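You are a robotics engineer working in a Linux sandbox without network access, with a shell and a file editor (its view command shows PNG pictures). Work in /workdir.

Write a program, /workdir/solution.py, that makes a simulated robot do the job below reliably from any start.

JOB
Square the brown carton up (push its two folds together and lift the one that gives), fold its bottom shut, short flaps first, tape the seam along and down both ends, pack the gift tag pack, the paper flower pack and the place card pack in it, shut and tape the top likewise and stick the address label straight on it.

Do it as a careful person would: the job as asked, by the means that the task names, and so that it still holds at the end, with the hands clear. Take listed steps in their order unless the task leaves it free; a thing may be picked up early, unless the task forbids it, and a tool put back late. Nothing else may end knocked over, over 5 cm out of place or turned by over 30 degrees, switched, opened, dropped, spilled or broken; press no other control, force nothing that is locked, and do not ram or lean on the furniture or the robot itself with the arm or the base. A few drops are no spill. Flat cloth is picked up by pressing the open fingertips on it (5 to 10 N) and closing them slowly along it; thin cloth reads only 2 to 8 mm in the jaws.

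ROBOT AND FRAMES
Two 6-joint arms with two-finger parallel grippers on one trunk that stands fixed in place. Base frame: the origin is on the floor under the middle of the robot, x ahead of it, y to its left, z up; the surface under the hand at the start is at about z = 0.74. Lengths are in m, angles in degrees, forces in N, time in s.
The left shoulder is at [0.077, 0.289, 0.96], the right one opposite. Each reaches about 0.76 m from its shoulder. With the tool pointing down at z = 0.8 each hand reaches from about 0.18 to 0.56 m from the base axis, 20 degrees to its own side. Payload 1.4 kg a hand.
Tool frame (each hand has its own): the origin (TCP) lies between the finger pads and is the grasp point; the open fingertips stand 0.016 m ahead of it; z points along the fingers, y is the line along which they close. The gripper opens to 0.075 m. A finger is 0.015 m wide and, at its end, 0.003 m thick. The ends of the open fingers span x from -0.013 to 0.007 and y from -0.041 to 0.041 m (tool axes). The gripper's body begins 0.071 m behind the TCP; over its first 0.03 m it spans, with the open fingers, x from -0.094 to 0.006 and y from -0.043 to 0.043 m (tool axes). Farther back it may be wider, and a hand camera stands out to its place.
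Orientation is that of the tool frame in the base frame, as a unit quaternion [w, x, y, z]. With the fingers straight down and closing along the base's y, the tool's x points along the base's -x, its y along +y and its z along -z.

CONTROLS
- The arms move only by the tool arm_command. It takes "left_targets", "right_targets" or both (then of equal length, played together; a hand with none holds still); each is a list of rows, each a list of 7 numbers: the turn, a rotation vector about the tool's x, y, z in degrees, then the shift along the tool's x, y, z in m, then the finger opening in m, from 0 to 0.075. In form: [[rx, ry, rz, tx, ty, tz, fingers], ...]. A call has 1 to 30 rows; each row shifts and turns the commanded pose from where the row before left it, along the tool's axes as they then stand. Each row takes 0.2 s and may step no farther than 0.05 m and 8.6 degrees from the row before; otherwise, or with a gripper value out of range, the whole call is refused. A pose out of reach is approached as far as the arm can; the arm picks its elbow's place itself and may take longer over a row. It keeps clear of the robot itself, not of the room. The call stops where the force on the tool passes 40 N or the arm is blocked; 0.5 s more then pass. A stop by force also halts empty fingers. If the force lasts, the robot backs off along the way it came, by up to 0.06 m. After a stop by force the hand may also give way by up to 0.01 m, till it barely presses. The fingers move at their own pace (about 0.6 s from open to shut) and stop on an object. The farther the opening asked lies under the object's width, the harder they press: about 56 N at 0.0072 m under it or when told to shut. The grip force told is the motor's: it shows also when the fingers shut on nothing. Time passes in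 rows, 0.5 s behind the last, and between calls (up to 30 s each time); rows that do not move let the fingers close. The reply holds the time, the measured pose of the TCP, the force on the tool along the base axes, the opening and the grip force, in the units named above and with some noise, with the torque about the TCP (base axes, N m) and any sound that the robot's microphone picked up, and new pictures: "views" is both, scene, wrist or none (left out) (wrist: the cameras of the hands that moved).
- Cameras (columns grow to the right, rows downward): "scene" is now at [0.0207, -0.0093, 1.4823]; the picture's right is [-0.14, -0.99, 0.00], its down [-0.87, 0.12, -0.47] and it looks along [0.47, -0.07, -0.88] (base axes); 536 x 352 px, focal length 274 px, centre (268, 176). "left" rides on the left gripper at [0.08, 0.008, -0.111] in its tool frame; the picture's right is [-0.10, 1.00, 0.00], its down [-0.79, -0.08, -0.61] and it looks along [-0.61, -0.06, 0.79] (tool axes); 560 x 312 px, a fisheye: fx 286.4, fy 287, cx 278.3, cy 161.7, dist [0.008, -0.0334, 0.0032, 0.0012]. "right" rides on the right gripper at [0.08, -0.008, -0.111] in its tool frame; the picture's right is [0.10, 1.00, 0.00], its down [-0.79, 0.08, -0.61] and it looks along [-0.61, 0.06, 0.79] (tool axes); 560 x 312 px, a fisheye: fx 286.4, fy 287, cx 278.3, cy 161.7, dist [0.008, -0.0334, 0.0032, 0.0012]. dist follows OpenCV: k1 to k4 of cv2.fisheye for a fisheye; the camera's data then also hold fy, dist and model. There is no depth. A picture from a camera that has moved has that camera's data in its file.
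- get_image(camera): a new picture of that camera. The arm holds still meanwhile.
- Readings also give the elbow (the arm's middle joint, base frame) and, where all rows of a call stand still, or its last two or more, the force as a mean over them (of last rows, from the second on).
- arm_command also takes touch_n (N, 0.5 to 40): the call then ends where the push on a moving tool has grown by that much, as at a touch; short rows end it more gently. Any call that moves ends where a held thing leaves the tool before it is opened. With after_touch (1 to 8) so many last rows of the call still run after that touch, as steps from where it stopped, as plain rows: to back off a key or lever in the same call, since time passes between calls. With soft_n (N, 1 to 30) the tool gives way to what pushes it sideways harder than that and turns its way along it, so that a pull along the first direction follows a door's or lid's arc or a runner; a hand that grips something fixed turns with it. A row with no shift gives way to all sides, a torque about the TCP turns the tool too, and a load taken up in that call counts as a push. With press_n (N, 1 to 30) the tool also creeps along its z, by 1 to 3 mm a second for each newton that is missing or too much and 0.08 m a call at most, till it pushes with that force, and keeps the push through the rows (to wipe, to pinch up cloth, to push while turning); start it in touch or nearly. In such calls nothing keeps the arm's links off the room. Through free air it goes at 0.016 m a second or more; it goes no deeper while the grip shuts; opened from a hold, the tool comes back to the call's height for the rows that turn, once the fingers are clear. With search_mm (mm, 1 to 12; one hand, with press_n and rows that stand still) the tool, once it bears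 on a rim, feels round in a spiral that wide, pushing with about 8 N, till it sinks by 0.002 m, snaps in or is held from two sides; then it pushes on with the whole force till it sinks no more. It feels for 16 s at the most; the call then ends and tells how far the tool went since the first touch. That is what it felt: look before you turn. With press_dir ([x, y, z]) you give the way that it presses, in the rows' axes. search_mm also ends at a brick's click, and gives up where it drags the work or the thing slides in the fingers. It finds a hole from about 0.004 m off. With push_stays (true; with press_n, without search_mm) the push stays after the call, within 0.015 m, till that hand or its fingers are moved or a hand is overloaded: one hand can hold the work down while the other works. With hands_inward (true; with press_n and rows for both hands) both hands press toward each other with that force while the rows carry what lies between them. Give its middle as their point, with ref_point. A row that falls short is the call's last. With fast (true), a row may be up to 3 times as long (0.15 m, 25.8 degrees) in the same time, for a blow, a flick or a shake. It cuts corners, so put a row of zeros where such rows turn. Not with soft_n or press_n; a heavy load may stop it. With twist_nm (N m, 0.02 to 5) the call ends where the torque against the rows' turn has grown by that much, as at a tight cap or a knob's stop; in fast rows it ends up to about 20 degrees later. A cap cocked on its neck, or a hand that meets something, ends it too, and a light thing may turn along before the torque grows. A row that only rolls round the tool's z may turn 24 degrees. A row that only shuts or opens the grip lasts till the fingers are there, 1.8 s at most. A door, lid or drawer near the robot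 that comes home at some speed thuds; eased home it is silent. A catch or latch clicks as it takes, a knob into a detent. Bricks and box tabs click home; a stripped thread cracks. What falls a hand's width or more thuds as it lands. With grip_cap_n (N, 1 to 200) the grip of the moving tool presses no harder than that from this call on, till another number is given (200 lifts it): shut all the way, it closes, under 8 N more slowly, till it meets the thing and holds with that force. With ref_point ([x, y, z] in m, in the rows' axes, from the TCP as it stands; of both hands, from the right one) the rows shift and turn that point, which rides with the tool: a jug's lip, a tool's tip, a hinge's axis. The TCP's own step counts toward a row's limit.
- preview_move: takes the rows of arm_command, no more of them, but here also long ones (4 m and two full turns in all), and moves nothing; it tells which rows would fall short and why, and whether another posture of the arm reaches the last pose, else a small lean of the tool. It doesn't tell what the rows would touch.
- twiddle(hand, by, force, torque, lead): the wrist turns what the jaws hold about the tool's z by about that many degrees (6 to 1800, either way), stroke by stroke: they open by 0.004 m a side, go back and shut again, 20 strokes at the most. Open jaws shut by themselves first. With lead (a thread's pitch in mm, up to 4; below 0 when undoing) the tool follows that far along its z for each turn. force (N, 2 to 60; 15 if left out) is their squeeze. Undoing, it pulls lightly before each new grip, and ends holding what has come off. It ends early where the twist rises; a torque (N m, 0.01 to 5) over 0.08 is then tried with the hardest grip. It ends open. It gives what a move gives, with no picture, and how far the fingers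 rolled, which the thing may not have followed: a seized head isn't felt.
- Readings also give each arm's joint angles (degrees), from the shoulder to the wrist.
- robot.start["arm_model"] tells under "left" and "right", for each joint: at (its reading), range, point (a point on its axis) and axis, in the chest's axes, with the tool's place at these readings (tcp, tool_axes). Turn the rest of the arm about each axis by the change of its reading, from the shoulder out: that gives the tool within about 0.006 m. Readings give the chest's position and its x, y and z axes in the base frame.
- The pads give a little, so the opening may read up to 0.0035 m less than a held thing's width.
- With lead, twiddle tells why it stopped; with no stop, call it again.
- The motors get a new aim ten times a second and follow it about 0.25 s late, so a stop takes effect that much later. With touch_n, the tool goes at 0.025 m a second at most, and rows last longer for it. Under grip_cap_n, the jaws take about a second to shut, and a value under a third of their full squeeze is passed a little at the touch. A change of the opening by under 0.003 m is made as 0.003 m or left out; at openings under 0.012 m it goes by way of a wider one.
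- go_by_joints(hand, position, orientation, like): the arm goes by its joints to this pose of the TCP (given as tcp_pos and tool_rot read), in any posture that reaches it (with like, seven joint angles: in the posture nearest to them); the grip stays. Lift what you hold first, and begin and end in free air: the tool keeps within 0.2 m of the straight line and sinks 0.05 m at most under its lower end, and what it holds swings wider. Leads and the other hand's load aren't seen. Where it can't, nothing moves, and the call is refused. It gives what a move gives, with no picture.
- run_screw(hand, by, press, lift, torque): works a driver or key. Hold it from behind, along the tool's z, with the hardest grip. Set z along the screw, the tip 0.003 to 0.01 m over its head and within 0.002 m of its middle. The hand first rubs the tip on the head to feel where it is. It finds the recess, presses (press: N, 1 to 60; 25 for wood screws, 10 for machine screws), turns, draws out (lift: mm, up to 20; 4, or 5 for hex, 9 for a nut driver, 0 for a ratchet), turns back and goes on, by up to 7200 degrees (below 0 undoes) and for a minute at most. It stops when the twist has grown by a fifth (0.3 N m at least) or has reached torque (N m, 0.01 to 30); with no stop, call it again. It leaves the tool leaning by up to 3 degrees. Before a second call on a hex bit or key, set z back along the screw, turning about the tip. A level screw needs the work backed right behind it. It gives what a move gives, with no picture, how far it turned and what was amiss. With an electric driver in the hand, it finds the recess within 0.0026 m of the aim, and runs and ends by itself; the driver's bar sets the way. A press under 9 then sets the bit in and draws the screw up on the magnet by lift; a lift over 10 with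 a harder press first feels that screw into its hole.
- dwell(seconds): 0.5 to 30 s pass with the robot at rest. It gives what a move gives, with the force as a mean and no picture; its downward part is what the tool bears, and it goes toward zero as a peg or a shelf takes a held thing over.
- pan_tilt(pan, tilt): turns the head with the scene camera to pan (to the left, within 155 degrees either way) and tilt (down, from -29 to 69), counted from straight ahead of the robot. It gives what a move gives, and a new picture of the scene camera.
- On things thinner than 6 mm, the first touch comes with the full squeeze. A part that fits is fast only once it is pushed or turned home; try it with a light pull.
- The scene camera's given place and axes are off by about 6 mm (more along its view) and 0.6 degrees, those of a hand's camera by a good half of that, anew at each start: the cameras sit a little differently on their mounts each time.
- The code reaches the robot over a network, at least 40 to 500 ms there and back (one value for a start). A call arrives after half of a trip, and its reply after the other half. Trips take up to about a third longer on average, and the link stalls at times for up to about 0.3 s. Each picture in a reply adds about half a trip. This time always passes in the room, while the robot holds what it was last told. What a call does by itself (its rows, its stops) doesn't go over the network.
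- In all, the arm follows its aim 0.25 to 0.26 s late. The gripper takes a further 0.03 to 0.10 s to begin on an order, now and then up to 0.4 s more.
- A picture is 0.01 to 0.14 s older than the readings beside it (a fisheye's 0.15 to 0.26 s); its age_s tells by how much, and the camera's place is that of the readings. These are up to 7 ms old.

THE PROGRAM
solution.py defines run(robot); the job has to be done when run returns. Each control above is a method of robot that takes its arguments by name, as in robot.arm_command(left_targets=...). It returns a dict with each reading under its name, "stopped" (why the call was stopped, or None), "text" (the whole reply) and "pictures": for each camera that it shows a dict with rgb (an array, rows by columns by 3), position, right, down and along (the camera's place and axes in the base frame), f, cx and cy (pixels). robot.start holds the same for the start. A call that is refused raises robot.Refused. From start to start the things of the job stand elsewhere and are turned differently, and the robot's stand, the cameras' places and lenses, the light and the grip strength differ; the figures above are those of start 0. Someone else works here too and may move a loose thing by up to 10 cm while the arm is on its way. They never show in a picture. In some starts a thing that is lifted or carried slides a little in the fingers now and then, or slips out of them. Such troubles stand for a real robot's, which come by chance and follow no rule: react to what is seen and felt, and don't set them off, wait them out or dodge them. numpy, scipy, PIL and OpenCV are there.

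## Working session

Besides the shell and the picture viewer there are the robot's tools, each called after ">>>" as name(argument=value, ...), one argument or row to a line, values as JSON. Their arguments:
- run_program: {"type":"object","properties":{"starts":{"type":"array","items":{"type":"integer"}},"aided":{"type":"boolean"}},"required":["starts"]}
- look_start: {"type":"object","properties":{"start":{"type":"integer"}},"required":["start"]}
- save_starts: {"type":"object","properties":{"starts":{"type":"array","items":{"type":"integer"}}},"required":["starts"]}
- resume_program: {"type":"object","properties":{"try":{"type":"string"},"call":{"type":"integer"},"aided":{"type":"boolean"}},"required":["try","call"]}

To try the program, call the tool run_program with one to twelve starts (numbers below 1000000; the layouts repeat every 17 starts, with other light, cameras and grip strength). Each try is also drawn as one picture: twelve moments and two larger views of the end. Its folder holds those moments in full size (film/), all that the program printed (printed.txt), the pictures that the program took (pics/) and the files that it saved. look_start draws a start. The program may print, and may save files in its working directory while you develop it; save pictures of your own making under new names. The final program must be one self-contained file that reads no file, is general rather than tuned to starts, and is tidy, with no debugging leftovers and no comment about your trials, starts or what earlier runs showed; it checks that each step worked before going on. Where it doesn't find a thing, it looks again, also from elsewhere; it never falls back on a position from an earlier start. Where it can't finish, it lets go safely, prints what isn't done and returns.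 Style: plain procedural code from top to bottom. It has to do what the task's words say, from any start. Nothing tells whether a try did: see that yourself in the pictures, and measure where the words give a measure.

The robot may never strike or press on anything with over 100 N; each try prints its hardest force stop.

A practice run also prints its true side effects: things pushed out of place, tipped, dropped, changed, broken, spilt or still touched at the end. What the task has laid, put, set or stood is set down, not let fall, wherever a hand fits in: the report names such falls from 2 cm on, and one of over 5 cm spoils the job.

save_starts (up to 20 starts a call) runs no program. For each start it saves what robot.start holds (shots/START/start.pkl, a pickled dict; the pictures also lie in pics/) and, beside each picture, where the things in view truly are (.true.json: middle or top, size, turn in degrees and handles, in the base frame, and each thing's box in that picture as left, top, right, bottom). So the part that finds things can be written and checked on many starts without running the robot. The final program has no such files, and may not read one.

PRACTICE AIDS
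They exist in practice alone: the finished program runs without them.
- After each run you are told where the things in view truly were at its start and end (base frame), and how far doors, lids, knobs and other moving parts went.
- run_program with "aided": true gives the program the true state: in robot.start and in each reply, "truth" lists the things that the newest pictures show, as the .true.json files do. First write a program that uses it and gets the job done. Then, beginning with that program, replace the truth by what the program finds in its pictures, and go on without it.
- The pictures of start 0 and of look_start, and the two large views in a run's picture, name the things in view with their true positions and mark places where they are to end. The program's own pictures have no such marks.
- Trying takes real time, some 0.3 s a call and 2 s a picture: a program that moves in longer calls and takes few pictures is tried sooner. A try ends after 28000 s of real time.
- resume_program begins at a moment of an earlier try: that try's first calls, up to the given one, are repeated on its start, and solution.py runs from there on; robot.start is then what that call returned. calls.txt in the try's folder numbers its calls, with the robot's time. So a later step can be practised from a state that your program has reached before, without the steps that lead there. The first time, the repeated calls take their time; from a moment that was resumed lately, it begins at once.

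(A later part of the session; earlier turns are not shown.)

```bash
cd /workdir && cat src/d_see.py src/e_things.py
```

```text
# ---------------------------------------------------------------- seeing

def project(pic, points):
    """The pixels of points of the base frame."""
    c = (points - pic['at']) @ pic['axes']
    if pic.get('model') != 'fisheye':
        return (pic['cx'], pic['cy']) + pic['f'] * c[..., :2] / np.maximum(c[..., 2:], 1e-3)
    r = np.linalg.norm(c[..., :2], axis=-1, keepdims=True) + 1e-12
    angle = np.minimum(np.arctan2(r, c[..., 2:]), 1.45)
    bent = angle * np.polyval([*pic['dist'][::-1], 1], angle ** 2)
    return (pic['cx'], pic['cy']) + (pic['f'], pic['fy']) * c[..., :2] * bent / r


def rays(pic, pixels):
    """The directions in the base frame that these pixels look in."""
    c = (np.asarray(pixels, float) - (pic['cx'], pic['cy'])) / (pic['f'], pic.get('fy', pic['f']))
    if pic.get('model') == 'fisheye':
        angle = r = np.linalg.norm(c, axis=-1, keepdims=True) + 1e-12
        for _ in range(8):
            angle = r / np.polyval([*pic['dist'][::-1], 1], np.minimum(angle, 1.45) ** 2)
        c = c / r * np.tan(np.minimum(angle, 1.45))
    return np.concatenate([c, np.ones_like(c[..., :1])], -1) @ pic['axes'].T


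def on_plane(pic, pixels, z):
    d = rays(pic, pixels)
    return pic['at'] + d * (z - pic['at'][2]) / np.minimum(d[..., 2:], -1e-3)


def sample(image, pixels):
    """The image at these pixels; 0 outside it."""
    pixels = np.asarray(pixels, np.float32)
    grid = pixels.reshape(-1, pixels.shape[-2], 2)
    return cv2.remap(image, grid, None, cv2.INTER_LINEAR, borderMode=cv2.BORDER_CONSTANT).reshape(pixels.shape[:-1] + image.shape[2:])


def camera_pose(pic, errors, mount):
    """Where a camera truly is, given the errors of its arm and of its mount (degrees, mm)."""
    at, axes = vec(*pic['position']), frame(pic['along'], vec(*pic['right']))
    at, axes = at + axes @ mount[3:] / 1000, axes @ turn(mount[:3])
    if pic['camera'] in HANDS:
        h = pic['camera']
        (p0, R0), (p1, R1) = fk(h, pic['joints'][h], AS_READ), fk(h, pic['joints'][h], errors[h])
        at, axes = p1 + R1 @ R0.T @ (at - p0), R1 @ R0.T @ axes
    return {'at': at, 'axes': axes}


def hand_parts(h, q, opening):
    p, R = fk(h, q)
    finger = np.vstack([block(vec(-0.0445, 0.015, -0.071), vec(0.101, 0.03, 0))[:4], block(vec(-0.0015, 0.0015, 0.016), vec(0.015, 0.003, 0))[:4]])
    finger += Y * opening / 2
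    return [(None, p + c @ R.T) for c in (finger, finger * (1, -1, 1), block(vec(-0.045, 0, -0.075), vec(0.1, 0.1, 0.02)))]


def card_colour(pic, colours):
    """How a camera shows the flat carton; before that is found, how it shows the warmest part of the table's middle."""
    known = 'flat carton' in WHERE
    middle, half = (flat(WHERE['flat carton']), 0.07) if known else (vec(0.42, -0.2, 0), 0.2)
    pixels = project(pic, middle + np.stack(np.meshgrid(*[np.linspace(-half, half, 30)] * 2, [TABLE]), -1).reshape(-1, 3))
    seen = sample(colours, pixels)[sample(pic['free'], pixels) > 0.99]
    if len(seen) < 20:
        raise Trouble('a camera does not show the carton')
    return np.median(seen[seen[:, 0] >= np.percentile(seen[:, 0], 20 if known else 70)], 0)


def develop(camera, reply):
    """A reply's picture with its camera's true pose, its colours as against the carton's, and where the robot hides the room."""
    pic = dict(reply['pictures'][camera], camera=camera, joints={h: joints(h, reply) for h in HANDS}, maps={})
    pic.update(camera_pose(pic, S['errors'], S['mount'][camera]))
    r, g, b = np.moveaxis(np.log(pic['rgb'].astype(np.float32) + 8), -1, 0)
    colours = np.dstack([r - b, g - (r + b) / 2 - 0.13 * (r - b), (r + g + b) / 3])
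    if camera in HANDS:
        hidden = paint(pic, hand_parts(camera, pic['joints'][camera], reply[camera + '_finger_gap']))
    else:
        hidden = paint(pic, [(None, block(vec(0.1, 0, 0.89), vec(0.1, 0.82, 0.02)))])
    hidden = cv2.dilate(hidden, np.ones((9, 9)))
    for h in set(HANDS) - {camera}:
        middles, radii = balls(h, pic['joints'][h], load=False)
        depths = (middles - pic['at']) @ pic['axes'][:, 2]
        for pixel, radius, depth in zip(project(pic, middles), radii, depths):
            if depth > 0.06 and np.abs(pixel - (pic['cx'], pic['cy'])).max() < 330:
                cv2.circle(hidden, pixel.astype(int).tolist(), int(pic['f'] * radius / depth), 1, -1)
    pic['free'] = (hidden == 0).astype(np.float32)
    if camera not in S['colours']:
        S['colours'][camera] = card_colour(pic, colours)
    pic['warm'], pic['green'], pic['light'] = np.moveaxis(colours - S['colours'][camera], -1, 0)
    return pic


def look(camera):
    return develop(camera, call('get_image', camera=camera))


def colour_map(pic, colour):
    """Per pixel: 1 where it has that colour, -1 where it has not, 0 where that cannot be told."""
    if colour not in pic['maps']:
        warm, green, light = pic['warm'], pic['green'], pic['light']
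        tests = {'brown': lambda: [(warm + 0.13) / 0.11, (green + 0.1) / 0.04],
                 'pink': lambda: [(-green - 0.065) / 0.04, (warm + 0.56) / 0.08],
                 'green': lambda: [(green - 0.05) / 0.025, (warm + 0.8) / 0.1, (-0.05 - warm) / 0.1, (246.0 - pic['rgb'][..., 0]) / 5],
                 'blue': lambda: [(-1.26 * warm - 2 * green - 0.86) / 0.12, (warm + 1.4) / 0.1],
                 'navy': lambda: [(-warm - 0.85) / 0.2],
                 'orange': lambda: [(warm - 0.2) / 0.2],
                 'black': lambda: [(-light - 0.2) / 0.2, (-warm - 0.36) / 0.08],
                 'white': lambda: [(light + 0.05) / 0.3, (-warm - 0.39) / 0.08]}[colour]()
        known = pic['free'] if colour in ('black', 'white') else pic['free'] * np.clip((light + 1.8) / 0.4, 0, 1)
        if colour in ('pink', 'green'):
            known = known * (pic['rgb'][..., 1] < 250)
        pic['maps'][colour] = (np.clip(np.min(tests, 0), -1, 1) * known).astype(np.float32)
    return pic['maps'][colour]


def rim_edges(pic, corners):
    """Those edges of a prism that form its outline in a picture, as pairs of corner numbers."""
    n = len(corners) // 2
    i, j = np.arange(n), (np.arange(n) + 1) % n
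    a, b, c = np.array([np.r_[i, 0, n], np.r_[j, 1, n + 1], np.r_[i + n, 2, n + 2]])
    normals = np.cross(corners[b] - corners[a], corners[c] - corners[a])
    faces = ((pic['at'] - corners[a]) * normals).sum(1) * ((corners[a] - corners.mean(0)) * normals).sum(1) > 0
    edges = np.column_stack([np.r_[i, i + n, j], np.r_[j, j + n, j + n]])
    return edges[np.r_[faces[:n] != faces[n], faces[:n] != faces[n + 1], faces[:n] != faces[j]]]


def paint(pic, parts):
    """An image that holds, for each pixel, the number of the last of the parts (colour, corners) to cover it, from 1 on."""
    image = np.zeros(pic['rgb'].shape[:2], np.uint8)
    t = np.linspace(0, 1, 5)[:, None, None]
    for number, (_, corners) in enumerate(parts, 1):
        ends = corners[rim_edges(pic, corners)]
        pixels = np.clip(project(pic, ends[:, 0] * t + ends[:, 1] * (1 - t)).reshape(-1, 2), -2000, 2000)
        if len(pixels):
            cv2.fillConvexPoly(image, cv2.convexHull(np.round(pixels * 8).astype(np.int32)), number, shift=3)
    return image


def outline(pic, parts, reach):
    """Points on the parts' outlines (as weights of their corners), the outward normals, and where the picture has the edge."""
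    image = paint(pic, parts).astype(np.float32)
    corners = np.vstack([c for _, c in parts])
    kinds = np.array([None] + [colour for colour, _ in parts])
    offsets = np.arange(-reach - 3, reach + 4)
    found, first, count = [], 0, 0
    for colour, own in parts:
        for a, b in rim_edges(pic, own) + first if colour else ():
            n = min(40, int(np.linalg.norm(np.diff(project(pic, corners[[a, b]]), axis=0)) / 4))
            if n == 0:
                continue
            weights = np.zeros((n, len(corners)))
            weights[:, b] = (np.arange(n) + 0.5) / n
            weights[:, a] = 1 - weights[:, b]
            points = weights @ corners
            pixels = project(pic, points)
            along = project(pic, points + 0.01 * (corners[b] - corners[a])) - pixels
            normals = along[:, ::-1] * (1, -1) / (np.linalg.norm(along, axis=1, keepdims=True) + 1e-9)
            normals *= np.sign(((pixels - project(pic, points + 0.01 * (own.mean(0) - points))) * normals).sum(1))[:, None]
            inner, outer = (kinds[np.round(sample(image, np.round(pixels + k * normals))).astype(int)] for k in (-1.0, 2.5))
            profile = sample(colour_map(pic, colour), pixels[:, None] + offsets[:, None] * normals[:, None])
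            shown = (inner == colour) & (outer != colour) & (np.abs(profile[:, [reach, reach + 6]]).min(1) > 0.05)
            sums = np.cumsum(profile, 1)
            steps = (2 * sums[:, 3:-3] - sums[:, :-6] - sums[:, 6:]) / 3
            best = np.argmax(steps - 0.5 * (offsets[3:-3] / reach) ** 2, 1)
            rows = np.arange(n)
            window = profile[rows[:, None], best[:, None] + np.arange(1, 7)]
            high, low = window[:, :2].max(1), window[:, 4:].min(1)
            shift = offsets[best] + 0.5 + np.clip((window - low[:, None]) / np.maximum(high - low, 0.5)[:, None], 0, 1).sum(1)
            good = (inner == colour) & (outer != colour) & (steps[rows, best] > 1.1)
            count += (shown | good).sum()
            found.append((weights[good], normals[good], (pixels + shift[:, None] * normals)[good]))
        first += len(own)
    return [np.vstack(f) for f in zip(*found or [(np.zeros((0, len(corners))), np.zeros((0, 2)), np.zeros((0, 2)))])] + [count]


def misses(pic, parts, edges):
    weights, normals, pixels = edges[:3]
    return ((project(pic, weights @ np.vstack([c for _, c in parts])) - pixels) * normals).sum(1)


def fit(pics, model, guess, spread, reaches=(12, 8, 5, 3, 3)):
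    """Lays a model's outline on the pictures. Returns its numbers and the share of the outline that fits.

    The cameras never agree exactly, so each of several pictures may shift by a few pixels."""
    count = len(guess)
    slack = [0.7 if pic['camera'] == 'scene' else 2.0 for pic in pics[:None if len(pics) > 1 else 0]]
    guess, spread = np.r_[guess, np.zeros(2 * len(slack))], np.r_[spread, np.repeat(slack, 2)]

    def shifted(x):
        return [dict(pic, cx=pic['cx'] + dx, cy=pic['cy'] + dy) for pic, (dx, dy) in zip(pics, x[count:].reshape(-1, 2))] or pics

    def residuals(x):
        parts = model(x[:count])
        return np.concatenate([misses(pic, parts, e) for pic, e in zip(shifted(x), edges)])
    x = guess.copy()
    for reach in reaches:
        edges = [outline(pic, model(x[:count]), reach) for pic in shifted(x)]
        r = residuals(x)
        J = np.column_stack([residuals(x + d) - r for d in np.diag(spread) * 0.01]) * 100
        step = np.zeros(len(x))
        for _ in range(6):
            w = 0.25 / (1 + ((r + J @ step) / (reach / 4)) ** 2) ** 2 / (reach / 3) ** 2
            step = -np.linalg.solve(J.T @ (J * w[:, None]) + np.eye(len(x)), J.T @ (w * r) + (x - guess) / spread)
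        x = x + step * spread
    return x[:count], (np.abs(r + J @ step) < 1.2).sum() / max(20, sum(e[3] for e in edges))


def search(pic, model, guess, reach, turns):
    """Shifts and turns a model (x, y, turn, ...) to where a picture's colours match it best. Returns its numbers and the match, up to 1."""
    cell, best = 0.003, (guess, -1.0)
    corners = np.vstack([c for _, c in model(guess)])
    half = int(np.linalg.norm(corners[:, :2] - guess[:2], axis=1).max() / cell + np.ptp(corners[:, 2]) / cell) + 6
    n = int(reach / cell) + 1
    steps = np.arange(-half - n, half + n + 1) * cell
    pixels = project(pic, np.stack(np.meshgrid(guess[0] + steps, guess[1] + steps, corners[:, 2].mean(), indexing='ij'), -1)[:, :, 0])
    colours = {colour for colour, _ in model(guess)} - {None}
    maps = {colour: sample(colour_map(pic, colour), pixels) for colour in colours}
    for more in turns:
        numbers = np.r_[guess[:2], guess[2] + more, guess[3:]]
        parts = model(numbers)
        image = np.round(sample(paint(pic, parts), np.round(pixels[n:-n, n:-n]))).astype(int)
        kinds = np.array(['room'] + [colour for colour, _ in parts])[image]
        match = 0
        for colour in colours:
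            inside = (kinds == colour).astype(np.float32)
            ring = cv2.dilate(inside, np.ones((9, 9))) * (kinds == 'room')
            pattern = (inside / (inside.sum() + 1) - 0.5 * ring / (ring.sum() + 1)).astype(np.float32)
            whole, sure = (cv2.matchTemplate(m, pattern, cv2.TM_CCORR) for m in (maps[colour], np.maximum(maps[colour], 0)))
            match = match + np.minimum((whole + 0.5) / 2, 1.5 * sure) / len(colours)
        if match.max() > best[1]:
            numbers[:2] += (np.array(np.unravel_index(match.argmax(), match.shape)) - n) * cell
            best = (numbers, match.max())
    return best


# ---------------------------------------------------------------- the things

PACKS = {'gift tag pack': ('pink', vec(0.092, 0.056, 0.024)),
         'paper flower pack': ('green', vec(0.08, 0.056, 0.034)),
         'place card pack': ('blue', vec(0.096, 0.054, 0.03))}
GUN_HEIGHT = 0.769
HANDLE, ROLL = vec(-0.195, 0.033, -0.007), vec(-0.108, 0.0575, 0)
GUN_PARTS = [('navy', block(vec(-0.235, 0.033, 0), vec(0.12, 0.024, 0.032))), ('orange', disc(ROLL, 0.055, 0.05)),
             ('navy', disc(ROLL + Z * 0.025, 0.037, 0.002)), (None, disc(NOTHING, 0.0125, 0.05))]
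SHAPES = {name: [(colour, block(Z * (TABLE + size[2] / 2), size)), (None, block(Z * (TABLE + size[2]), size * (0.84, 0.76, 0.01)))]
          for name, (colour, size) in PACKS.items()}
SHAPES['feeder'] = [('black', block(vec(0, 0, 0.777), vec(0.118, 0.12, 0.074))), ('white', block(vec(-0.033, 0, 0.815), vec(0.1, 0.064, 0.0005)))]
SHAPES['gun'] = [(colour, corners + Z * GUN_HEIGHT) for colour, corners in GUN_PARTS]
SHAPES['standing gun'] = [(colour, (corners - ROLL) @ (rot(Y, -21) @ rot(X, -90)).T + Z * (TABLE + 0.055)) for colour, corners in GUN_PARTS]
SHAPES['flat carton'] = [('brown', block(vec(0, y, z), vec(*size), rot(X, slope))) for y, z, size, slope in (
    (0.075, 0.742, (0.243, 0.214, 0.003), 0), (0.075, 0.742, (0.091, 0.222, 0.004), 0), (0.11, 0.7475, (0.237, 0.146, 0.003), -2),
    (0.11, 0.7475, (0.091, 0.152, 0.004), -2), (-0.11, 0.7465, (0.237, 0.146, 0.003), 0), (-0.075, 0.7505, (0.243, 0.214, 0.003), 0),
    (-0.075, 0.7495, (0.091, 0.222, 0.006), 0))]
USUAL_AREA = {'flat carton': (0.42, -0.2, 0), 'gun': (0.55, -0.45, 0), 'feeder': (0.5, 0.05, 0), **dict.fromkeys(PACKS, (0.38, 0.05, 0))}
LOAD_BALLS = {'label': [(0, 0, z, 0.035) for z in (0.035, 0.075)], **dict.fromkeys(PACKS, [(x, 0, 0.012, 0.028) for x in (-0.025, 0, 0.025)])}
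AWAY = {h: (vec(0.15, SIDE[h] * 0.54, 1.0), rot(Z, SIDE[h] * 70) @ DOWN, []) for h in HANDS}


def placed(parts, v, up=0.0):
    return [(colour, corners @ rot(Z, v[2]).T + flat(v, up)) for colour, corners in parts]


def model_of(name, up=0.0):
    return lambda v: placed(SHAPES[name], v, up)


def note(name, v, parts=None):
    """Keeps where a thing is, and the room that it takes."""
    WHERE[name] = np.array(v, float)
    W = rot(Z, v[2])
    ROOM[name] = [(flat(v) + W @ (c.min(0) + c.max(0)) / 2, W, np.ptp(c, axis=0) / 2) for _, c in parts or SHAPES[name]]


def sight(model, pic, guess, reach, turns):
    """Where a picture shows a model near a guess, and how surely; 0 if it does not show it."""
    v, match = search(pic, model, vec(*guess), reach, turns)
    if np.linalg.norm(v[:2] - guess[:2]) > 0.04:
        v, match = search(pic, model, v, 0.03, (-12, -6, 0, 6, 12))
    v, share = fit([pic], model, v, (0.01, 0.01, 6), (5, 4, 3, 3))
    S['seen'] = ('thing', round(float(match), 2), round(share, 2))  #dev
    return v, (match + share) * (match >= 0.2 and share >= 0.15)


def locate(name, pic, guess, reach, turns):
    """Finds a thing near a guess and notes it. Tells whether it was there."""
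    v, sure = sight(model_of(name), pic, guess, reach, turns)
    if sure:
        note(name, v)
    return sure > 0


def every_turn(name):
    return {'flat carton': np.arange(-90, 90, 7.5), **dict.fromkeys(PACKS, np.arange(-90, 90, 15))}.get(name, np.arange(-180, 180, 15))


def survey(pic):
    """Finds the things on the table."""
    for name, middle in USUAL_AREA.items():
        locate(name, pic, middle, 0.35, every_turn(name))
```

```bash
cd /workdir && cat src/f_survey.py src/g_carton.py
```

```text
# ---------------------------------------------------------------- getting to know the room and the robot's errors

CAMERA = vec(0.08, 0, -0.111)
HEAD = (-15, 60)


def viewpoints(h, target, near, far, lean=55):
    """Sets of joint angles, clear of everything, from which the hand's camera has the target in view."""
    azimuth, tilt, distance, roll = np.random.default_rng(0).uniform((0, 0, near, 0), (360, lean, far, 360), (4000, 4)).T
    sights = rot(Z, azimuth) @ rot(Y, tilt) @ rot(Z, roll) @ DOWN
    tools = sights @ rot(Y, 22)
    q = [ik(h, p, R) for p, R in zip(target - sights[:, :, 2] * distance[:, None] - tools @ CAMERA, tools)]
    q = np.array([angles for angles in q if leeway(angles) > 6] + [JOINT_LOW])
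    q = q[:-1][((room_gap(h, q) > 0.05) & (arm_gap({h: q, OTHER[h]: joints(OTHER[h])}) > 0.07))[:-1]]
    if len(q) == 0:
        raise Trouble('no place for the hand to look from')
    return q


def varied(q, start, count):
    """Some of these postures, as unlike each other as can be, in an order that makes short ways."""
    weights, chosen, order = (1.5, 1.5, 1, 1, 1, 0.6), [q[0]], [start]
    while len(chosen) < min(count, len(q)):
        chosen.append(q[np.linalg.norm((q[:, None] - np.array(chosen)) * weights, axis=2).min(1).argmax()])
    while chosen:
        order.append(chosen.pop(int(np.argmin([np.linalg.norm(order[-1] - angles) for angles in chosen]))))
    return order[1:]


def look_from(h, goal):
    travel(grip=0.075, **{h: goal})
    fingers(h, 0.075, hold=0)
    return look(h)


def look_round(h, target, count):
    """Pictures of a target with the hand's camera, from several sides."""
    for q in varied(viewpoints(h, target, 0.3, 0.42), joints(h), count):
        yield look_from(h, (*fk(h, q), []))


def look_along(h, target, way):
    """A near picture of a target with the hand's camera, taken about in that direction."""
    views = viewpoints(h, target, 0.2, 0.28, 70)
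    p, R = fk(h, views)
    sights = target - p - R @ CAMERA
    best = np.argmax(sights @ way / np.linalg.norm(sights, axis=1) - 0.002 * np.linalg.norm(views - joints(h), axis=1))
    return look_from(h, (p[best], R[best], []))


def turn_head(pan, tilt):
    return develop('scene', call('pan_tilt', pan=pan, tilt=tilt))


def carton_edges(pic, guess, least):
    """Points on the flat carton's outline, in its own frame, with the normals and pixels of their edges in the picture."""
    def model(v):
        return placed([(colour, (c - Z * TABLE) @ turn(vec(*v[4:], 0)).T + Z * (TABLE + v[3])) for colour, c in SHAPES['flat carton']], v)
    v, _ = search(pic, model, np.r_[guess, 0, 0, 0], 0.07, (-12, -8, -4, 0, 4, 8, 12))
    v, share = fit([pic], model, v, (0.02, 0.02, 4, 0.025, 5, 5), (24, 16, 12, 8, 5, 3, 3))
    weights, normals, pixels, _ = outline(pic, model(v), 3)
    good = np.abs(misses(pic, model(v), (weights, normals, pixels))) < (1.5 if share > least else 0)
    return weights[good] @ np.vstack([c for _, c in SHAPES['flat carton']]), normals[good], pixels[good]


def solve_errors(pics):
    """The errors of the arms and of the cameras' mounts that make all pictures of the flat carton agree.

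    Where the hands begin, their readings are taken to be right within a few millimetres."""
    first = {h: joints(h, S['robot'].start) for h in HANDS}
    usual = np.r_[[0, 0.8, 0, 0, 0, 0, 0, 0, 0, 0, -0.8] * 2, np.zeros(18), WHERE['flat carton']]
    spread = np.r_[[0.5, 0.6, 0.6, 2.5, 1.3, 3.5, 14, 7, 6, 0.35, 0.6] * 2, [0.25, 0.25, 0.15, 2.2, 2.2, 2.2] * 2,
                   0.45, 0.45, 0.2, 2.5, 2.5, 4, 0.03, 0.03, 3]

    def unpack(x):
        x = usual + x * spread
        return dict(zip(HANDS, x[:22].reshape(2, 11))), dict(zip(HANDS + ('scene',), x[22:40].reshape(3, 6))), x[40:]

    def corrected(errors, mount):
        return [{**pic, **camera_pose(pic, errors, mount[pic['camera']])} for pic in pics]

    def residuals(x):
        errors, mount, v = unpack(x)
        return np.concatenate([(fk(h, first[h], errors[h])[0] - fk(h, first[h], AS_READ)[0]) / (0.0025, 0.0035, 0.003) for h in HANDS]
                              + [((project(pic, points @ rot(Z, v[2]).T + flat(v)) - pixels) * normals).sum(1)
                                 for pic, (points, normals, pixels) in zip(corrected(errors, mount), edges)])
    x = np.zeros(len(spread))
    for least in (0.55, 0.45, 0.45):
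        errors, mount, v = unpack(x)
        edges = [carton_edges(pic, v, least) for pic in corrected(errors, mount)]
        for scale in (30, 10, 3, 2, 2):
            r = residuals(x)
            J = np.column_stack([residuals(x + d) - r for d in np.eye(len(x)) * 0.01]) * 100
            w = np.r_[np.ones(6), 0.015 / (1 + (r[6:] / scale) ** 2)]
            x -= np.linalg.solve(J.T @ (J * w[:, None]) + np.eye(len(x)), J.T @ (w * r) + x)
        used = [pic['camera'] for pic, e in zip(pics, edges) if len(e[0]) > 40]
        if len(used) == len(pics):
            break
    S['seen'] = ('calibration', used.count('left'), used.count('right'), round(float(np.median(np.abs(r))), 2))  #dev
    if min(used.count(h) for h in HANDS) < 3 or 'scene' not in used or np.median(np.abs(r)) > 1.3:
        raise Trouble('the pictures of the carton do not agree')
    S['errors'], S['mount'], v = unpack(x)
    note('flat carton', v)
    aim_as_told()


def note_surroundings():
    """The leaflet, other things and a wall stand behind and beside the work; the hands keep out of there."""
    far, edge = max(0.58, WHERE['flat carton'][0] + 0.21), WHERE['feeder'][1] - 0.08
    ROOM['beyond'] = [(vec(far + 0.14, edge - 0.3, 0.835), rot(Y, 23), vec(0.09, 0.3, 0.19)),
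                      (vec(WHERE['feeder'][0] + 0.35, 0.3, TABLE), np.eye(3), vec(0.2, 0.3, 0.09)),
                      (vec(0.4, min(-0.77, WHERE['gun'][1] - 0.3) - 0.1, 1), np.eye(3), vec(1, 0.1, 1))]


def look_over():
    """Looks the table over, from several head poses if need be."""
    WHERE.clear()
    ROOM.clear()
    ROOM['beyond'] = [(vec(0.45, 0, TABLE), np.eye(3), vec(0.3, 0.7, 0.08)), (vec(0.4, -0.87, 1), np.eye(3), vec(1, 0.1, 1))]
    travel(**AWAY)
    locate('flat carton', turn_head(*HEAD), USUAL_AREA['flat carton'], 0.35, every_turn('flat carton'))
    S['colours'].clear()
    survey(develop('scene', S['reply']))
    for head in ((5, 66), (-35, 56), (-15, 48)):
        if len(WHERE) < len(USUAL_AREA):
            survey(turn_head(*head))
            survey(turn_head(*HEAD))
    for name in ('flat carton', 'gun', 'feeder'):
        if name not in WHERE:
            raise Trouble('the %s is not found' % name)
    note_surroundings()


def calibrate():
    """Finds the things, then learns from pictures of the flat carton how far the arms and cameras are off."""
    look_over()
    before, pics = WHERE['flat carton'], []
    for h in HANDS:
        pics += look_round(h, flat(before, TABLE), 6 + 2 * S['attempt'])
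        travel(**{h: AWAY[h]})
    pics.append(look('scene'))
    if not locate('flat carton', pics[-1], before, 0.12, (-8, 0, 8)) or np.any(np.abs(WHERE['flat carton'] - before) > (0.004, 0.004, 1.5)):
        raise Trouble('the flat carton has moved')
    solve_errors(pics)
    survey(develop('scene', S['reply']))


def find_again(name, hands=HANDS):
    """Takes the hands out of the way and looks for a thing all over the table: with the head, then with their cameras."""
    guess = WHERE.get(name, USUAL_AREA[name])
    travel(**{h: AWAY[h] for h in hands})
    if locate(name, look('scene'), guess, 0.35, every_turn(name)):
        return
    found = any(locate(name, turn_head(*head), guess, 0.35, every_turn(name)) for head in ((-40, 56), (10, 64)))
    turn_head(*HEAD)
    for h in hands:
        found = found or any(locate(name, pic, guess, 0.25, every_turn(name)) for pic in look_round(h, flat(guess, TABLE), 4))
        travel(**{h: AWAY[h]})
    if not found:
        raise Trouble('the %s is not found' % name)


def find_packs():
    for name in PACKS:
        if name not in WHERE:
            find_again(name)
    S['table edge'] = min(WHERE['flat carton'][0] - 0.12, *(WHERE[name][0] - 0.035 for name in PACKS))


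def reach_over(h, name, hover):
    """Brings a hand over a thing and finds that with the hand's camera. Tells whether it is still about where it was."""
    before = WHERE[name]
    if locate(name, look_from(h, hover), before, 0.11, (-24, -12, 0, 12, 24)):
        return np.all(np.abs(WHERE[name] - before) < (0.025, 0.025, 20))
    find_again(name, [h])
    stayed = np.all(np.abs(WHERE[name] - before) < (0.008, 0.008, 8))
    if stayed:
        travel(**{h: hover})
    return stayed


# ---------------------------------------------------------------- the carton, once it is squared

LENGTH, WIDTH, HEIGHT, FLAP = 0.224, 0.154, 0.091, 0.076
STANCES = {'lying': (TABLE + 0.0785, rot(Y, -90)), 'on its flaps': (TABLE + 0.1215, np.eye(3)), 'upright': (TABLE + 0.0475, np.eye(3))}
LONG, SHORT = slice(4, 6), slice(6, 8)


def carton_parts(v):
    """The numbers are x, y, turn and shear, then how far the upper and any lower flaps (far, near, left, right) lean inward."""
    height, axes = STANCES[S['stance']]
    across = rot(Z, v[3]) @ X
    height -= (S['stance'] == 'lying') * (1 - cos(v[3])) * WIDTH / 2
    parts = [block(NOTHING, vec(WIDTH + 0.003, LENGTH + 0.003, HEIGHT), np.column_stack([across, Y, Z]))]
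    for k, angle in enumerate(v[4:]):
        up, short = (Z, -Z)[k // 4], k // 2 % 2
        hinge, along, size = ((across * WIDTH / 2, Y, LENGTH - 0.01), (Y * LENGTH / 2, across, WIDTH - 0.008))[short]
        hinge = hinge * (1, -1)[k % 2]
        way = up * cos(angle) - unit(hinge - along * (hinge @ along)) * sin(angle)
        parts.append(block(hinge + up * (HEIGHT / 2 - 0.003 * short) + way * FLAP / 2, vec(size, FLAP, 0.003),
                           np.column_stack([along, way, np.cross(along, way)])))
    return [('brown', corners @ axes.T + Z * height) for corners in parts]


def carton_model(v):
    return placed(carton_parts(v), v)


def note_carton(v):
    note('carton', v, carton_parts(v))


def foresee(stance, v):
    """Keeps a way in which the carton may stand after the next moves; the last of them is the intended one."""
    S['guesses'] = [(stance, v)] + (S['guesses'] or [(S['stance'], WHERE['carton'])])


def foresee_flaps(pair, angle):
    v = WHERE['carton'].copy()
    v[pair] = angle
    foresee(S['stance'], v)


def carton():
    """The middle of the carton's rim, and its axes: y lies along the seam."""
    v = WHERE['carton']
    return flat(v, STANCES[S['stance']][0] + HEIGHT / 2), rot(Z, v[2])


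def lookout(h):
    """A pose from which the hand's camera sees the carton from the hand's own side."""
    target = flat(WHERE['carton'], STANCES[S['stance']][0] + 0.03)
    poses = []
    for azimuth, tilt, distance in ((60, 55, 0.34), (45, 58, 0.34), (75, 55, 0.34), (60, 45, 0.32), (35, 50, 0.32), (90, 50, 0.32)):
        sight = rot(Z, -SIDE[h] * azimuth) @ rot(Y, -tilt) @ DOWN
        R = sight @ rot(Y, 25)
        poses.append((target - sight[:, 2] * distance - R @ CAMERA, R, []))
    return max(poses, key=lambda goal: min(3, leeway(ik(h, *goal[:2])), room_gap(h, ik(h, *goal[:2]), 0.075) * 100))


def carton_fits(pics, guesses, turns):
    """Lays the carton on the pictures in one guessed way after another. Gives the share that fits, the stance and the numbers."""
    for S['stance'], guess in guesses:
        spread = np.r_[0.01, 0.01, 5, 2, np.full(len(guess) - 4, 5)]
        for pic, reach in zip([None] + pics, (0, 0.13, 0.04, 0.04)):
            start = guess if pic is None else search(pic, carton_model, guess, reach, turns)[0]
            v, share = fit(pics, carton_model, start, spread, (12, 12, 8, 5, 3, 3))
            yield share, S['stance'], v


def watch(turns=(-8, 0, 8), enough=0.5):
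    """Looks at the carton with the head's and the free hands' cameras and notes how it stands."""
    hands = [h for h in HANDS if not S['held'][h]]
    for _ in range(3):
        guesses = S['guesses'] or [(S['stance'], WHERE['carton'])]
        S['stance'], expected = guesses[0]
        note_carton(expected)
        travel(grip=0.075, **{h: lookout(h) for h in hands})
        pics, fits = [look(camera) for camera in ['scene'] + hands], []
        for found in carton_fits(pics, guesses, turns):
            fits.append(found)
            if found[0] > enough:
                break
        share, S['stance'], v = max(fits, key=lambda found: found[0])
        S['seen'] = ('carton', len(fits), round(float(share), 2))  #dev
        note_carton(v)
        if share <= 0.36:
            travel(**AWAY)
            pic = look('scene')
            fits = [(*search(pic, carton_model, guess, 0.16, np.arange(-90, 90, 10)), S['stance']) for S['stance'], guess in guesses]
            v, _, S['stance'] = max(fits, key=lambda found: found[1])
            note_carton(v)
        elif np.linalg.norm(v[:2] - expected[:2]) < 0.06:
            S['guesses'] = []
            return pics
        S['guesses'] = [(S['stance'], v)] + guesses
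    raise Trouble('the carton does not look as it should')


def has_moved(name, model):
    """Tells from a picture of the scene whether a thing has left its place, and notes the new one."""
    pic = look('scene')
    here = search(pic, model, WHERE[name], 0.003, (0,))[1]
    v, match = search(pic, model, WHERE[name], 0.13, (-20, -10, 0, 10, 20))
    S['seen'] = (name, round(float(here), 2), round(float(match), 2))  #dev
    if match < here + 0.04 or np.linalg.norm(v[:2] - WHERE[name][:2]) < 0.009:
        return False
    note(name, v, carton_parts(v) if name == 'carton' else None)
    return True


def approach(goal, *stage, grip=0.0, hands=HANDS):
    """Brings the hands to goal(h, *stage) beside the carton, and makes sure that it is still there."""
    for _ in range(3):
        travel(grip=grip, **{h: goal(h, *stage) for h in hands})
        if not has_moved('carton', carton_model):
            return
        watch()
    raise Trouble('the carton does not stay in its place')


def working_spot(y=-0.17, wanted=0.155):
    """Where the carton can be worked on, near this y and with its middle about that far from the other things."""
    spots = np.array([(x, y, 0.76) for x in np.arange(0.41, 0.451, 0.01) for y in np.arange(-0.26, -0.165, 0.01)])
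    room = np.min([outside(spots, box) for name in (*PACKS, 'feeder') for box in ROOM.get(name, ())], 0)
    usual = vec(0.43 + 0.15 * (WHERE['carton'][0] - 0.43), y, 0.76)
    return flat(spots[np.argmax(3 * np.minimum(room, wanted) - np.linalg.norm((spots - usual) * (2, 1, 1), axis=1))])
```

```bash
cd /workdir && cat src/h_fold.py
```

```text
# ---------------------------------------------------------------- squaring the carton and folding its flaps

def squaring_place():
    """The nearest place for the flat carton where both hands can work on it."""
    v = WHERE['flat carton']
    return vec(np.clip(v[0], 0.41, 0.44), v[1], np.clip(v[2], -4, 4))


def find_flat_carton():
    travel(**{h: (flat(WHERE['flat carton'], 0.92) + vec(-0.07, SIDE[h] * 0.3, 0), rot(Y, -20) @ DOWN, []) for h in HANDS})
    if not locate('flat carton', look('scene'), WHERE['flat carton'], 0.13, np.arange(-36, 37, 6)):
        find_again('flat carton')
        note('flat carton', np.r_[WHERE['flat carton'][:2], wrap(WHERE['flat carton'][2], 180)])


def line_up():
    """Slides the flat carton under two fingertips to where it can be squared."""
    def goal(h, v, up, down=0.0, drag=NOTHING):
        s = SIDE[h]
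        return tip(flat(v, 0.751 - 0.002 * s + up) + rot(Z, v[2]) @ Y * s * 0.12, rot(X, -s * 20) @ rot(Y, lean) @ DOWN, drag - Z * down)
    for _ in range(4):
        v, wanted = WHERE['flat carton'], squaring_place()
        if np.all(np.abs(wanted - v) < (0.02, 0.02, 6)):
            return
        lean = 8 if wanted[0] > v[0] + 0.01 else -12
        travel(grip=0.0, **{h: goal(h, v, 0.05) for h in HANDS})
        if not has_moved('flat carton', model_of('flat carton')):
            drag = {h: 3 * unit(goal(h, wanted, 0)[0] - goal(h, v, 0)[0]) for h in HANDS}
            both(goal, [(v, 0.016)], step=0.018)
            both(goal, [(v, 0), (v, 0, 4), (v, 0, 8)], step=0.008)
            go(**{h: [goal(h, v + (wanted - v) * t, 0, 8, drag[h]) for t in (0.1, 0.4, 0.7, 1)] for h in HANDS}, step=0.012)
            both(goal, [(wanted, 0), (wanted, 0.05)], step=0.02)
            note('flat carton', wanted)
        find_flat_carton()
    raise Trouble('the flat carton does not slide')


def flex(height, push):
    """Pushes the folds together and lifts the right one half way, once. Tells whether it gave.

    A flat carton gives only to a push along the plane between its layers. So the left fingers' corner rests on the table,
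    and the right fingers' corner is set at this height above it."""
    corner = {h: vec(0.006, -SIDE[h] * 0.003, 0.016) for h in HANDS}
    level = dict.fromkeys(HANDS, TABLE)
    v = WHERE['flat carton']
    W = rot(Z, v[2])

    def goal(h, out, up=None, angle=2.0, force=0.0):
        s = SIDE[h]
        R = W @ rot(X, -s * 22) @ rot(Y, -20) @ DOWN
        if h == 'left':
            y, z = 0.185 + max(out, 0.006), 0.002 if up is None else up
        else:
            y, z = -0.035 - 0.15 * cos(angle) - out, 0.15 * (sin(angle) - sin(2)) + (height if up is None else up)
        at = flat(v, level[h] + z) + W @ Y * (y - s * 0.0003 * force)
        return at - R @ corner[h], R, [(W @ vec(0, -s * force, -0.12 * force * (s > 0)), corner[h])]

    def place(h):
        return pose(h)[0] + pose(h)[1] @ corner[h]

    def span():
        return np.linalg.norm(place('left') - place('right'))
    travel(grip=0.0, **{h: goal(h, 0.014, 0.045) for h in HANDS})
    if has_moved('flat carton', model_of('flat carton')):
        return False
    both(goal, [(0.014, 0.014)], step=0.016)
    both(goal, [(0.014, -0.005)], step=0.0065)
    S['level'] = {h: place(h)[2] + 0.28 * (place(h)[2] - TABLE + 0.005) - 0.0022 for h in HANDS}
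    level.update(S['level'])
    both(goal, [(0.014, 0.012), (0.007, 0.012), (0.007,)], step=0.007)
    level['right'] += S['level']['right'] + height - place('right')[2]
    both(goal, [(-0.008,), (-0.008, None, 2, 5)], step=0.005)
    gave = False
    if span() > 0.353:
        both(goal, [(-0.006, None, *w) for w in ((2, push), (8, push), (14, push - 2), (22, 12), (32, 8), (46, 5))], step=0.01)
        gave = 0.33 < span() < 0.355
        if gave:
            call('dwell', seconds=3)
        both(goal, [(-0.006, None, angle, 4) for angle in (32, 18, 6)], step=0.016)
    pushed = (place('left') - flat(v)) @ W @ Y - 0.185
    both(goal, [(0.016, 0.013), (0.016, 0.05)], step=0.016)
    note('flat carton', v + flat(W @ Y * pushed))
    return gave


def ease_creases():
    for height, push in ((0.0105, 19), (0.009, 22), (0.0105, 22), (0.012, 22), (0.0105, 24), (0.0075, 24)):
        find_flat_carton()
        line_up()
        if flex(height, push):
            S['stance'] = 'lying'
            note_carton(np.r_[WHERE['flat carton'], -82, np.zeros(8)])
            del ROOM['flat carton']
            return
    raise Trouble('neither fold of the carton gives')


def square():
    """Pushes the folds together, lifts the right one and folds it well over, since it springs back."""
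    def at(y, z):
        v = WHERE['carton']
        return flat(v, z) + rot(Z, v[2]) @ Y * (0.106 - 0.075 * sin(v[3]) + y)

    def hand(y, z, lean, fy=0, fz=0):
        W = rot(Z, WHERE['carton'][2])
        return tip(at(y, z), W @ rot(X, lean) @ rot(Y, -20) @ DOWN, W @ vec(0, fy, fz))

    def lifter(angle, lean, fy, fz, shift=0.0, deep=0.012):
        return hand(shift - 0.213 - 0.152 * cos(angle) + deep * sin(lean) - 0.004 * cos(lean),
                    0.744 + 0.152 * sin(angle) - deep * cos(lean) - 0.004 * sin(lean), lean, fy, fz)
    if WHERE['carton'][3] > -7:
        return
    approach(lambda h: hand(0.018, 0.79, -20) if h == 'left' else hand(-0.385, 0.79, 3))
    shift = np.clip(WHERE['flat carton'][1] + 0.125 - at(0, 0)[1], -0.055, 0)
    for shear in (-65, -45, -25, 0):
        foresee('lying', np.r_[at(shift * (shear > -30) - 0.111 + 0.075 * sin(shear), 0)[:2], WHERE['carton'][2], shear, np.zeros(8)])
    left, right = (S['level'][h] + 0.003 for h in HANDS)
    go(left=[hand(0.018, left + 0.01, -20)], right=[hand(-0.385, right + 0.01, 3)], step=0.02)
    go(left=[hand(0.016, left + 0.001, -20), hand(0.005, left, -20, -3, -3), hand(0.005, left, -20, -12, -6)],
       right=[hand(-0.383, right + 0.001, 3), hand(-0.374, right + 0.001, 3, 3), hand(-0.367, right + 0.001, 3, 14, -1)], step=0.007)
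    go(left=[hand(0.005, left + up, -20, fy, fz) for up, fy, fz in ((0, -12, -6), (0, -10, -6), (0.001, -6, -4), (0.002, -3, -2),
                                                                    (0.004, -2, 0), (0.009, -2, 0), (0.017, -2, 0))],
       right=[lifter(9, 3, 14, -1, deep=0.008)] + [lifter(*w, -1) for w in ((16, 3, 12), (30, 0, 8), (45, -5, 4), (60, -15, 3),
                                                                             (72, -22, 3), (84, -30, 3))], step=0.012)
    go(left=[hand(0.005 + shift, 0.76, -25, -3), hand(0.007 + shift, 0.756, -35, -1)],
       right=[lifter(84, -30, 2, -1, shift), lifter(98, -40, 3, -8, shift)], step=0.012)
    go(left=[hand(0.02 + shift, 0.82, -25), hand(0.06 + shift, 0.89, -25), hand(0.215 + shift, 0.94, -25)])
    go(right=[lifter(angle, -35, 1, -4, shift) for angle in (115, 128, 138)], step=0.012)
    call('dwell', seconds=11)
    go(right=[lifter(angle, -30, 0, -1, shift) for angle in (120, 105, 90)] + [hand(-0.25 + shift, 0.91, -25), hand(-0.3 + shift, 0.94, -10)], step=0.015)
    watch()
    if WHERE['carton'][3] < -7:
        raise Trouble('the carton does not stay square')


def stand_up():
    """Pinches the upper flap that faces the robot and stands the carton on its far end, at the working spot."""
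    def pinch(hinge, heading, slope, back=0.0):
        F = rot(Z, heading) @ rot(Y, slope)
        z = F @ rot(Z, -10) @ X
        return hinge - F[:, 0] * (0.052 + back), frame(z, np.cross(-F[:, 2], z)), []

    def before(h, lower, back):
        W = rot(Z, WHERE['carton'][2])
        return pinch(flat(WHERE['carton'], 0.894) - W @ (X * HEIGHT / 2 + lower * vec(0.012, 0, 0.022)), WHERE['carton'][2], 35, back)

    def tipped(angle, slope, lift=0.0, back=0.0):
        return pinch(S['spot'] + vec(-0.075, 0, TABLE + lift) + rot(Y, angle) @ vec(-HEIGHT - (0.004 if taped else FLAP), 0, 0.15), 0, slope, back)
    if S['stance'] != 'lying':
        return
    taped = len(WHERE['carton']) == 8
    S['spot'] = working_spot(-0.21, 0.2) if taped else working_spot()
    travel(left=AWAY['left'])
    approach(before, 0.3, 0.07, grip=0.07, hands=['right'])
    go(right=[before('right', 1, 0.04), before('right', 1, 0)], step=0.02)
    go(right=[before('right', 0, 0)], grip=0.0, hold=3, step=0.01)
    if gap('right') < 0.001:
        raise Trouble('the flap is not in the fingers')
    foresee('lying', np.r_[S['spot'][:2] - (0.06, 0), 0, WHERE['carton'][3:]])
    foresee('upright' if taped else 'on its flaps', np.r_[S['spot'][:2], 0, WHERE['carton'][3:]])
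    halfway = flat((carton()[0] + S['spot']) / 2, 0.935 if taped else 0.96) - X * 0.022
    go(right=[pinch(halfway, WHERE['carton'][2] / 2, 60), tipped(68, 75, 0.02)], step=0.016)
    go(right=[tipped(68, 75), tipped(78, 76), tipped(90, 76)], step=0.012)
    fingers('right', 0.05)
    go(right=[tipped(90, 65, back=0.055)], step=0.02)
    watch()
    if S['stance'] == 'lying':
        raise Trouble('the carton does not stand')


RAMPS = {'left': rot(X, -45) @ rot(Y, -35) @ rot(Z, -90) @ DOWN, 'right': rot(X, 46) @ rot(Y, -4) @ DOWN}


def spread_long_flaps():
    """Bends the long flaps outward, out of the short ones' way, by pressing the fingers' slopes on their edges."""
    def goal(h, angle, out=0, down=0, up=0.0):
        (rim, W), s = carton(), SIDE[h]
        return tip(rim + W @ vec(-s * (0.051 + FLAP * sin(angle)), s * 0.02, FLAP * cos(angle) - 0.012 + up), W @ RAMPS[h], W @ vec(-s * out, 0, -down))
    if WHERE['carton'][LONG].max() < -6:
        return
    approach(goal, 0, 0, 0, 0.045)
    foresee_flaps(LONG, -12)
    both(goal, [(0, 0, 0, 0.005), (0, 1, 1), (10, 2.5, 5), (20, 3, 6), (28, 3, 6)], step=0.008, hold=10)
    both(goal, [(10,), (0,), (0, 0, 0, 0.05)], step=0.015)
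    watch()
    if WHERE['carton'][LONG].max() > 1:
        raise Trouble('a long flap leans inward')


def spread_short_flaps():
    """Bends the short flaps outward, out of the hand's way."""
    def goal(h, angle, out=0, down=0, up=0.0):
        (rim, W), s = carton(), SIDE[h]
        return tip(rim + W @ vec(0, s * (0.087 + FLAP * sin(angle)), FLAP * cos(angle) - 0.02 + up),
                   W @ rot(X, -s * 45) @ rot(Z, -s * 90) @ DOWN, W @ vec(0, s * out, -down))
    if WHERE['carton'][SHORT].max() < -12:
        return
    approach(goal, 0, 0, 0, 0.05)
    foresee_flaps(SHORT, -24)
    both(goal, [(0, 0, 0, 0.005), (0, 1, 1), (10, 2, 3), (25, 2, 4), (45, 2, 4)], step=0.01, hold=10)
    both(goal, [(20,), (0,), (0, 0, 0, 0.05)], step=0.02)
    watch()
    if WHERE['carton'][SHORT].max() > -5:
        raise Trouble('a short flap stays in the way')


def fold_short_flaps():
    """Folds the short flaps far into the carton and holds them there, so that they spring back to about level."""
    def goal(h, angle, radius=0.058, out=0.0, force=0.0):
        (rim, W), s = carton(), SIDE[h]
        return tip(rim + W @ (vec(0, s * 0.108, -0.004) + rot(X, s * angle) @ vec(0, s * (0.004 + out), radius)),
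                   W @ rot(Y, -12) @ rot(X, -s * np.interp(angle, (0, 90, 150), (48, 37, 26))) @ rot(Z, -s * 90) @ DOWN,
                   W @ rot(X, s * angle) @ Y * -s * force)
    approach(goal, 0, 0.11, 0.06)
    foresee_flaps(SHORT, 88)
    both(goal, [(0, 0.045, 0.06), (0, 0.05, 0.03)], step=0.02)
    both(goal, [(0, 0.05)] + [(angle, 0.058, 0, 3.5) for angle in range(15, 151, 15)], step=0.01)
    call('dwell', seconds=6)
    depth = carton()[0][2] - max(fingertips(h)[2] for h in HANDS)
    print('depth %.3f' % depth, end=' ')  #dev
    both(goal, [(110,), (90,), (70,), (50,), (20, 0.1, 0.03)], step=0.015)
    watch()
    if depth < 0.02 or WHERE['carton'][SHORT].min() < 55:
        raise Trouble('a short flap does not fold')


def fold_long_flaps():
    """Folds the long flaps shut and holds them there. They spring back to about 50 degrees."""
    def goal(h, angle, inward=0, down=0, up=0.0):
        (rim, W), s = carton(), SIDE[h]
        u = FLAP * sin(angle) - 0.025
        v = max(FLAP * cos(angle) - 0.008, u * cos(angle) / max(sin(angle), 1e-3) + 0.003)
        return tip(rim + W @ vec(s * (FLAP - u), s * 0.035, v + up), W @ RAMPS[h], W @ vec(-s * inward, 0, -down))
    lean = min(0, WHERE['carton'][LONG].mean())
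    approach(goal, lean, 0, 0, 0.035)
    foresee_flaps(LONG, 52)
    both(goal, [(lean, 0, 0, 0.005), (lean, 1, 1), (10, 2.5, 6), (20, 3, 8)], step=0.008)
    both(goal, [(32, 3, 8), (45, 2, 7), (60, 1, 7), (75, 0.5, 7), (90, 0, 8)], step=0.01)
    call('dwell', seconds=8)
    height = max(fingertips(h)[2] for h in HANDS) - carton()[0][2]
    print('height %.3f' % height, end=' ')  #dev
    both(goal, [(75,), (60,), (50,), (45, 0, 0, 0.04)], step=0.015)
    watch()
    if height > 0.018 or WHERE['carton'][LONG].min() < 30:
        raise Trouble('a long flap does not fold')


def open_up():
    straighten(20)
    spread_long_flaps()
    spread_short_flaps()


def fold_shut():
    straighten(20)
    if WHERE['carton'][LONG].max() < 35:
        spread_long_flaps()
        fold_short_flaps()
    fold_long_flaps()
    S['strips'] = [0, 0]
```

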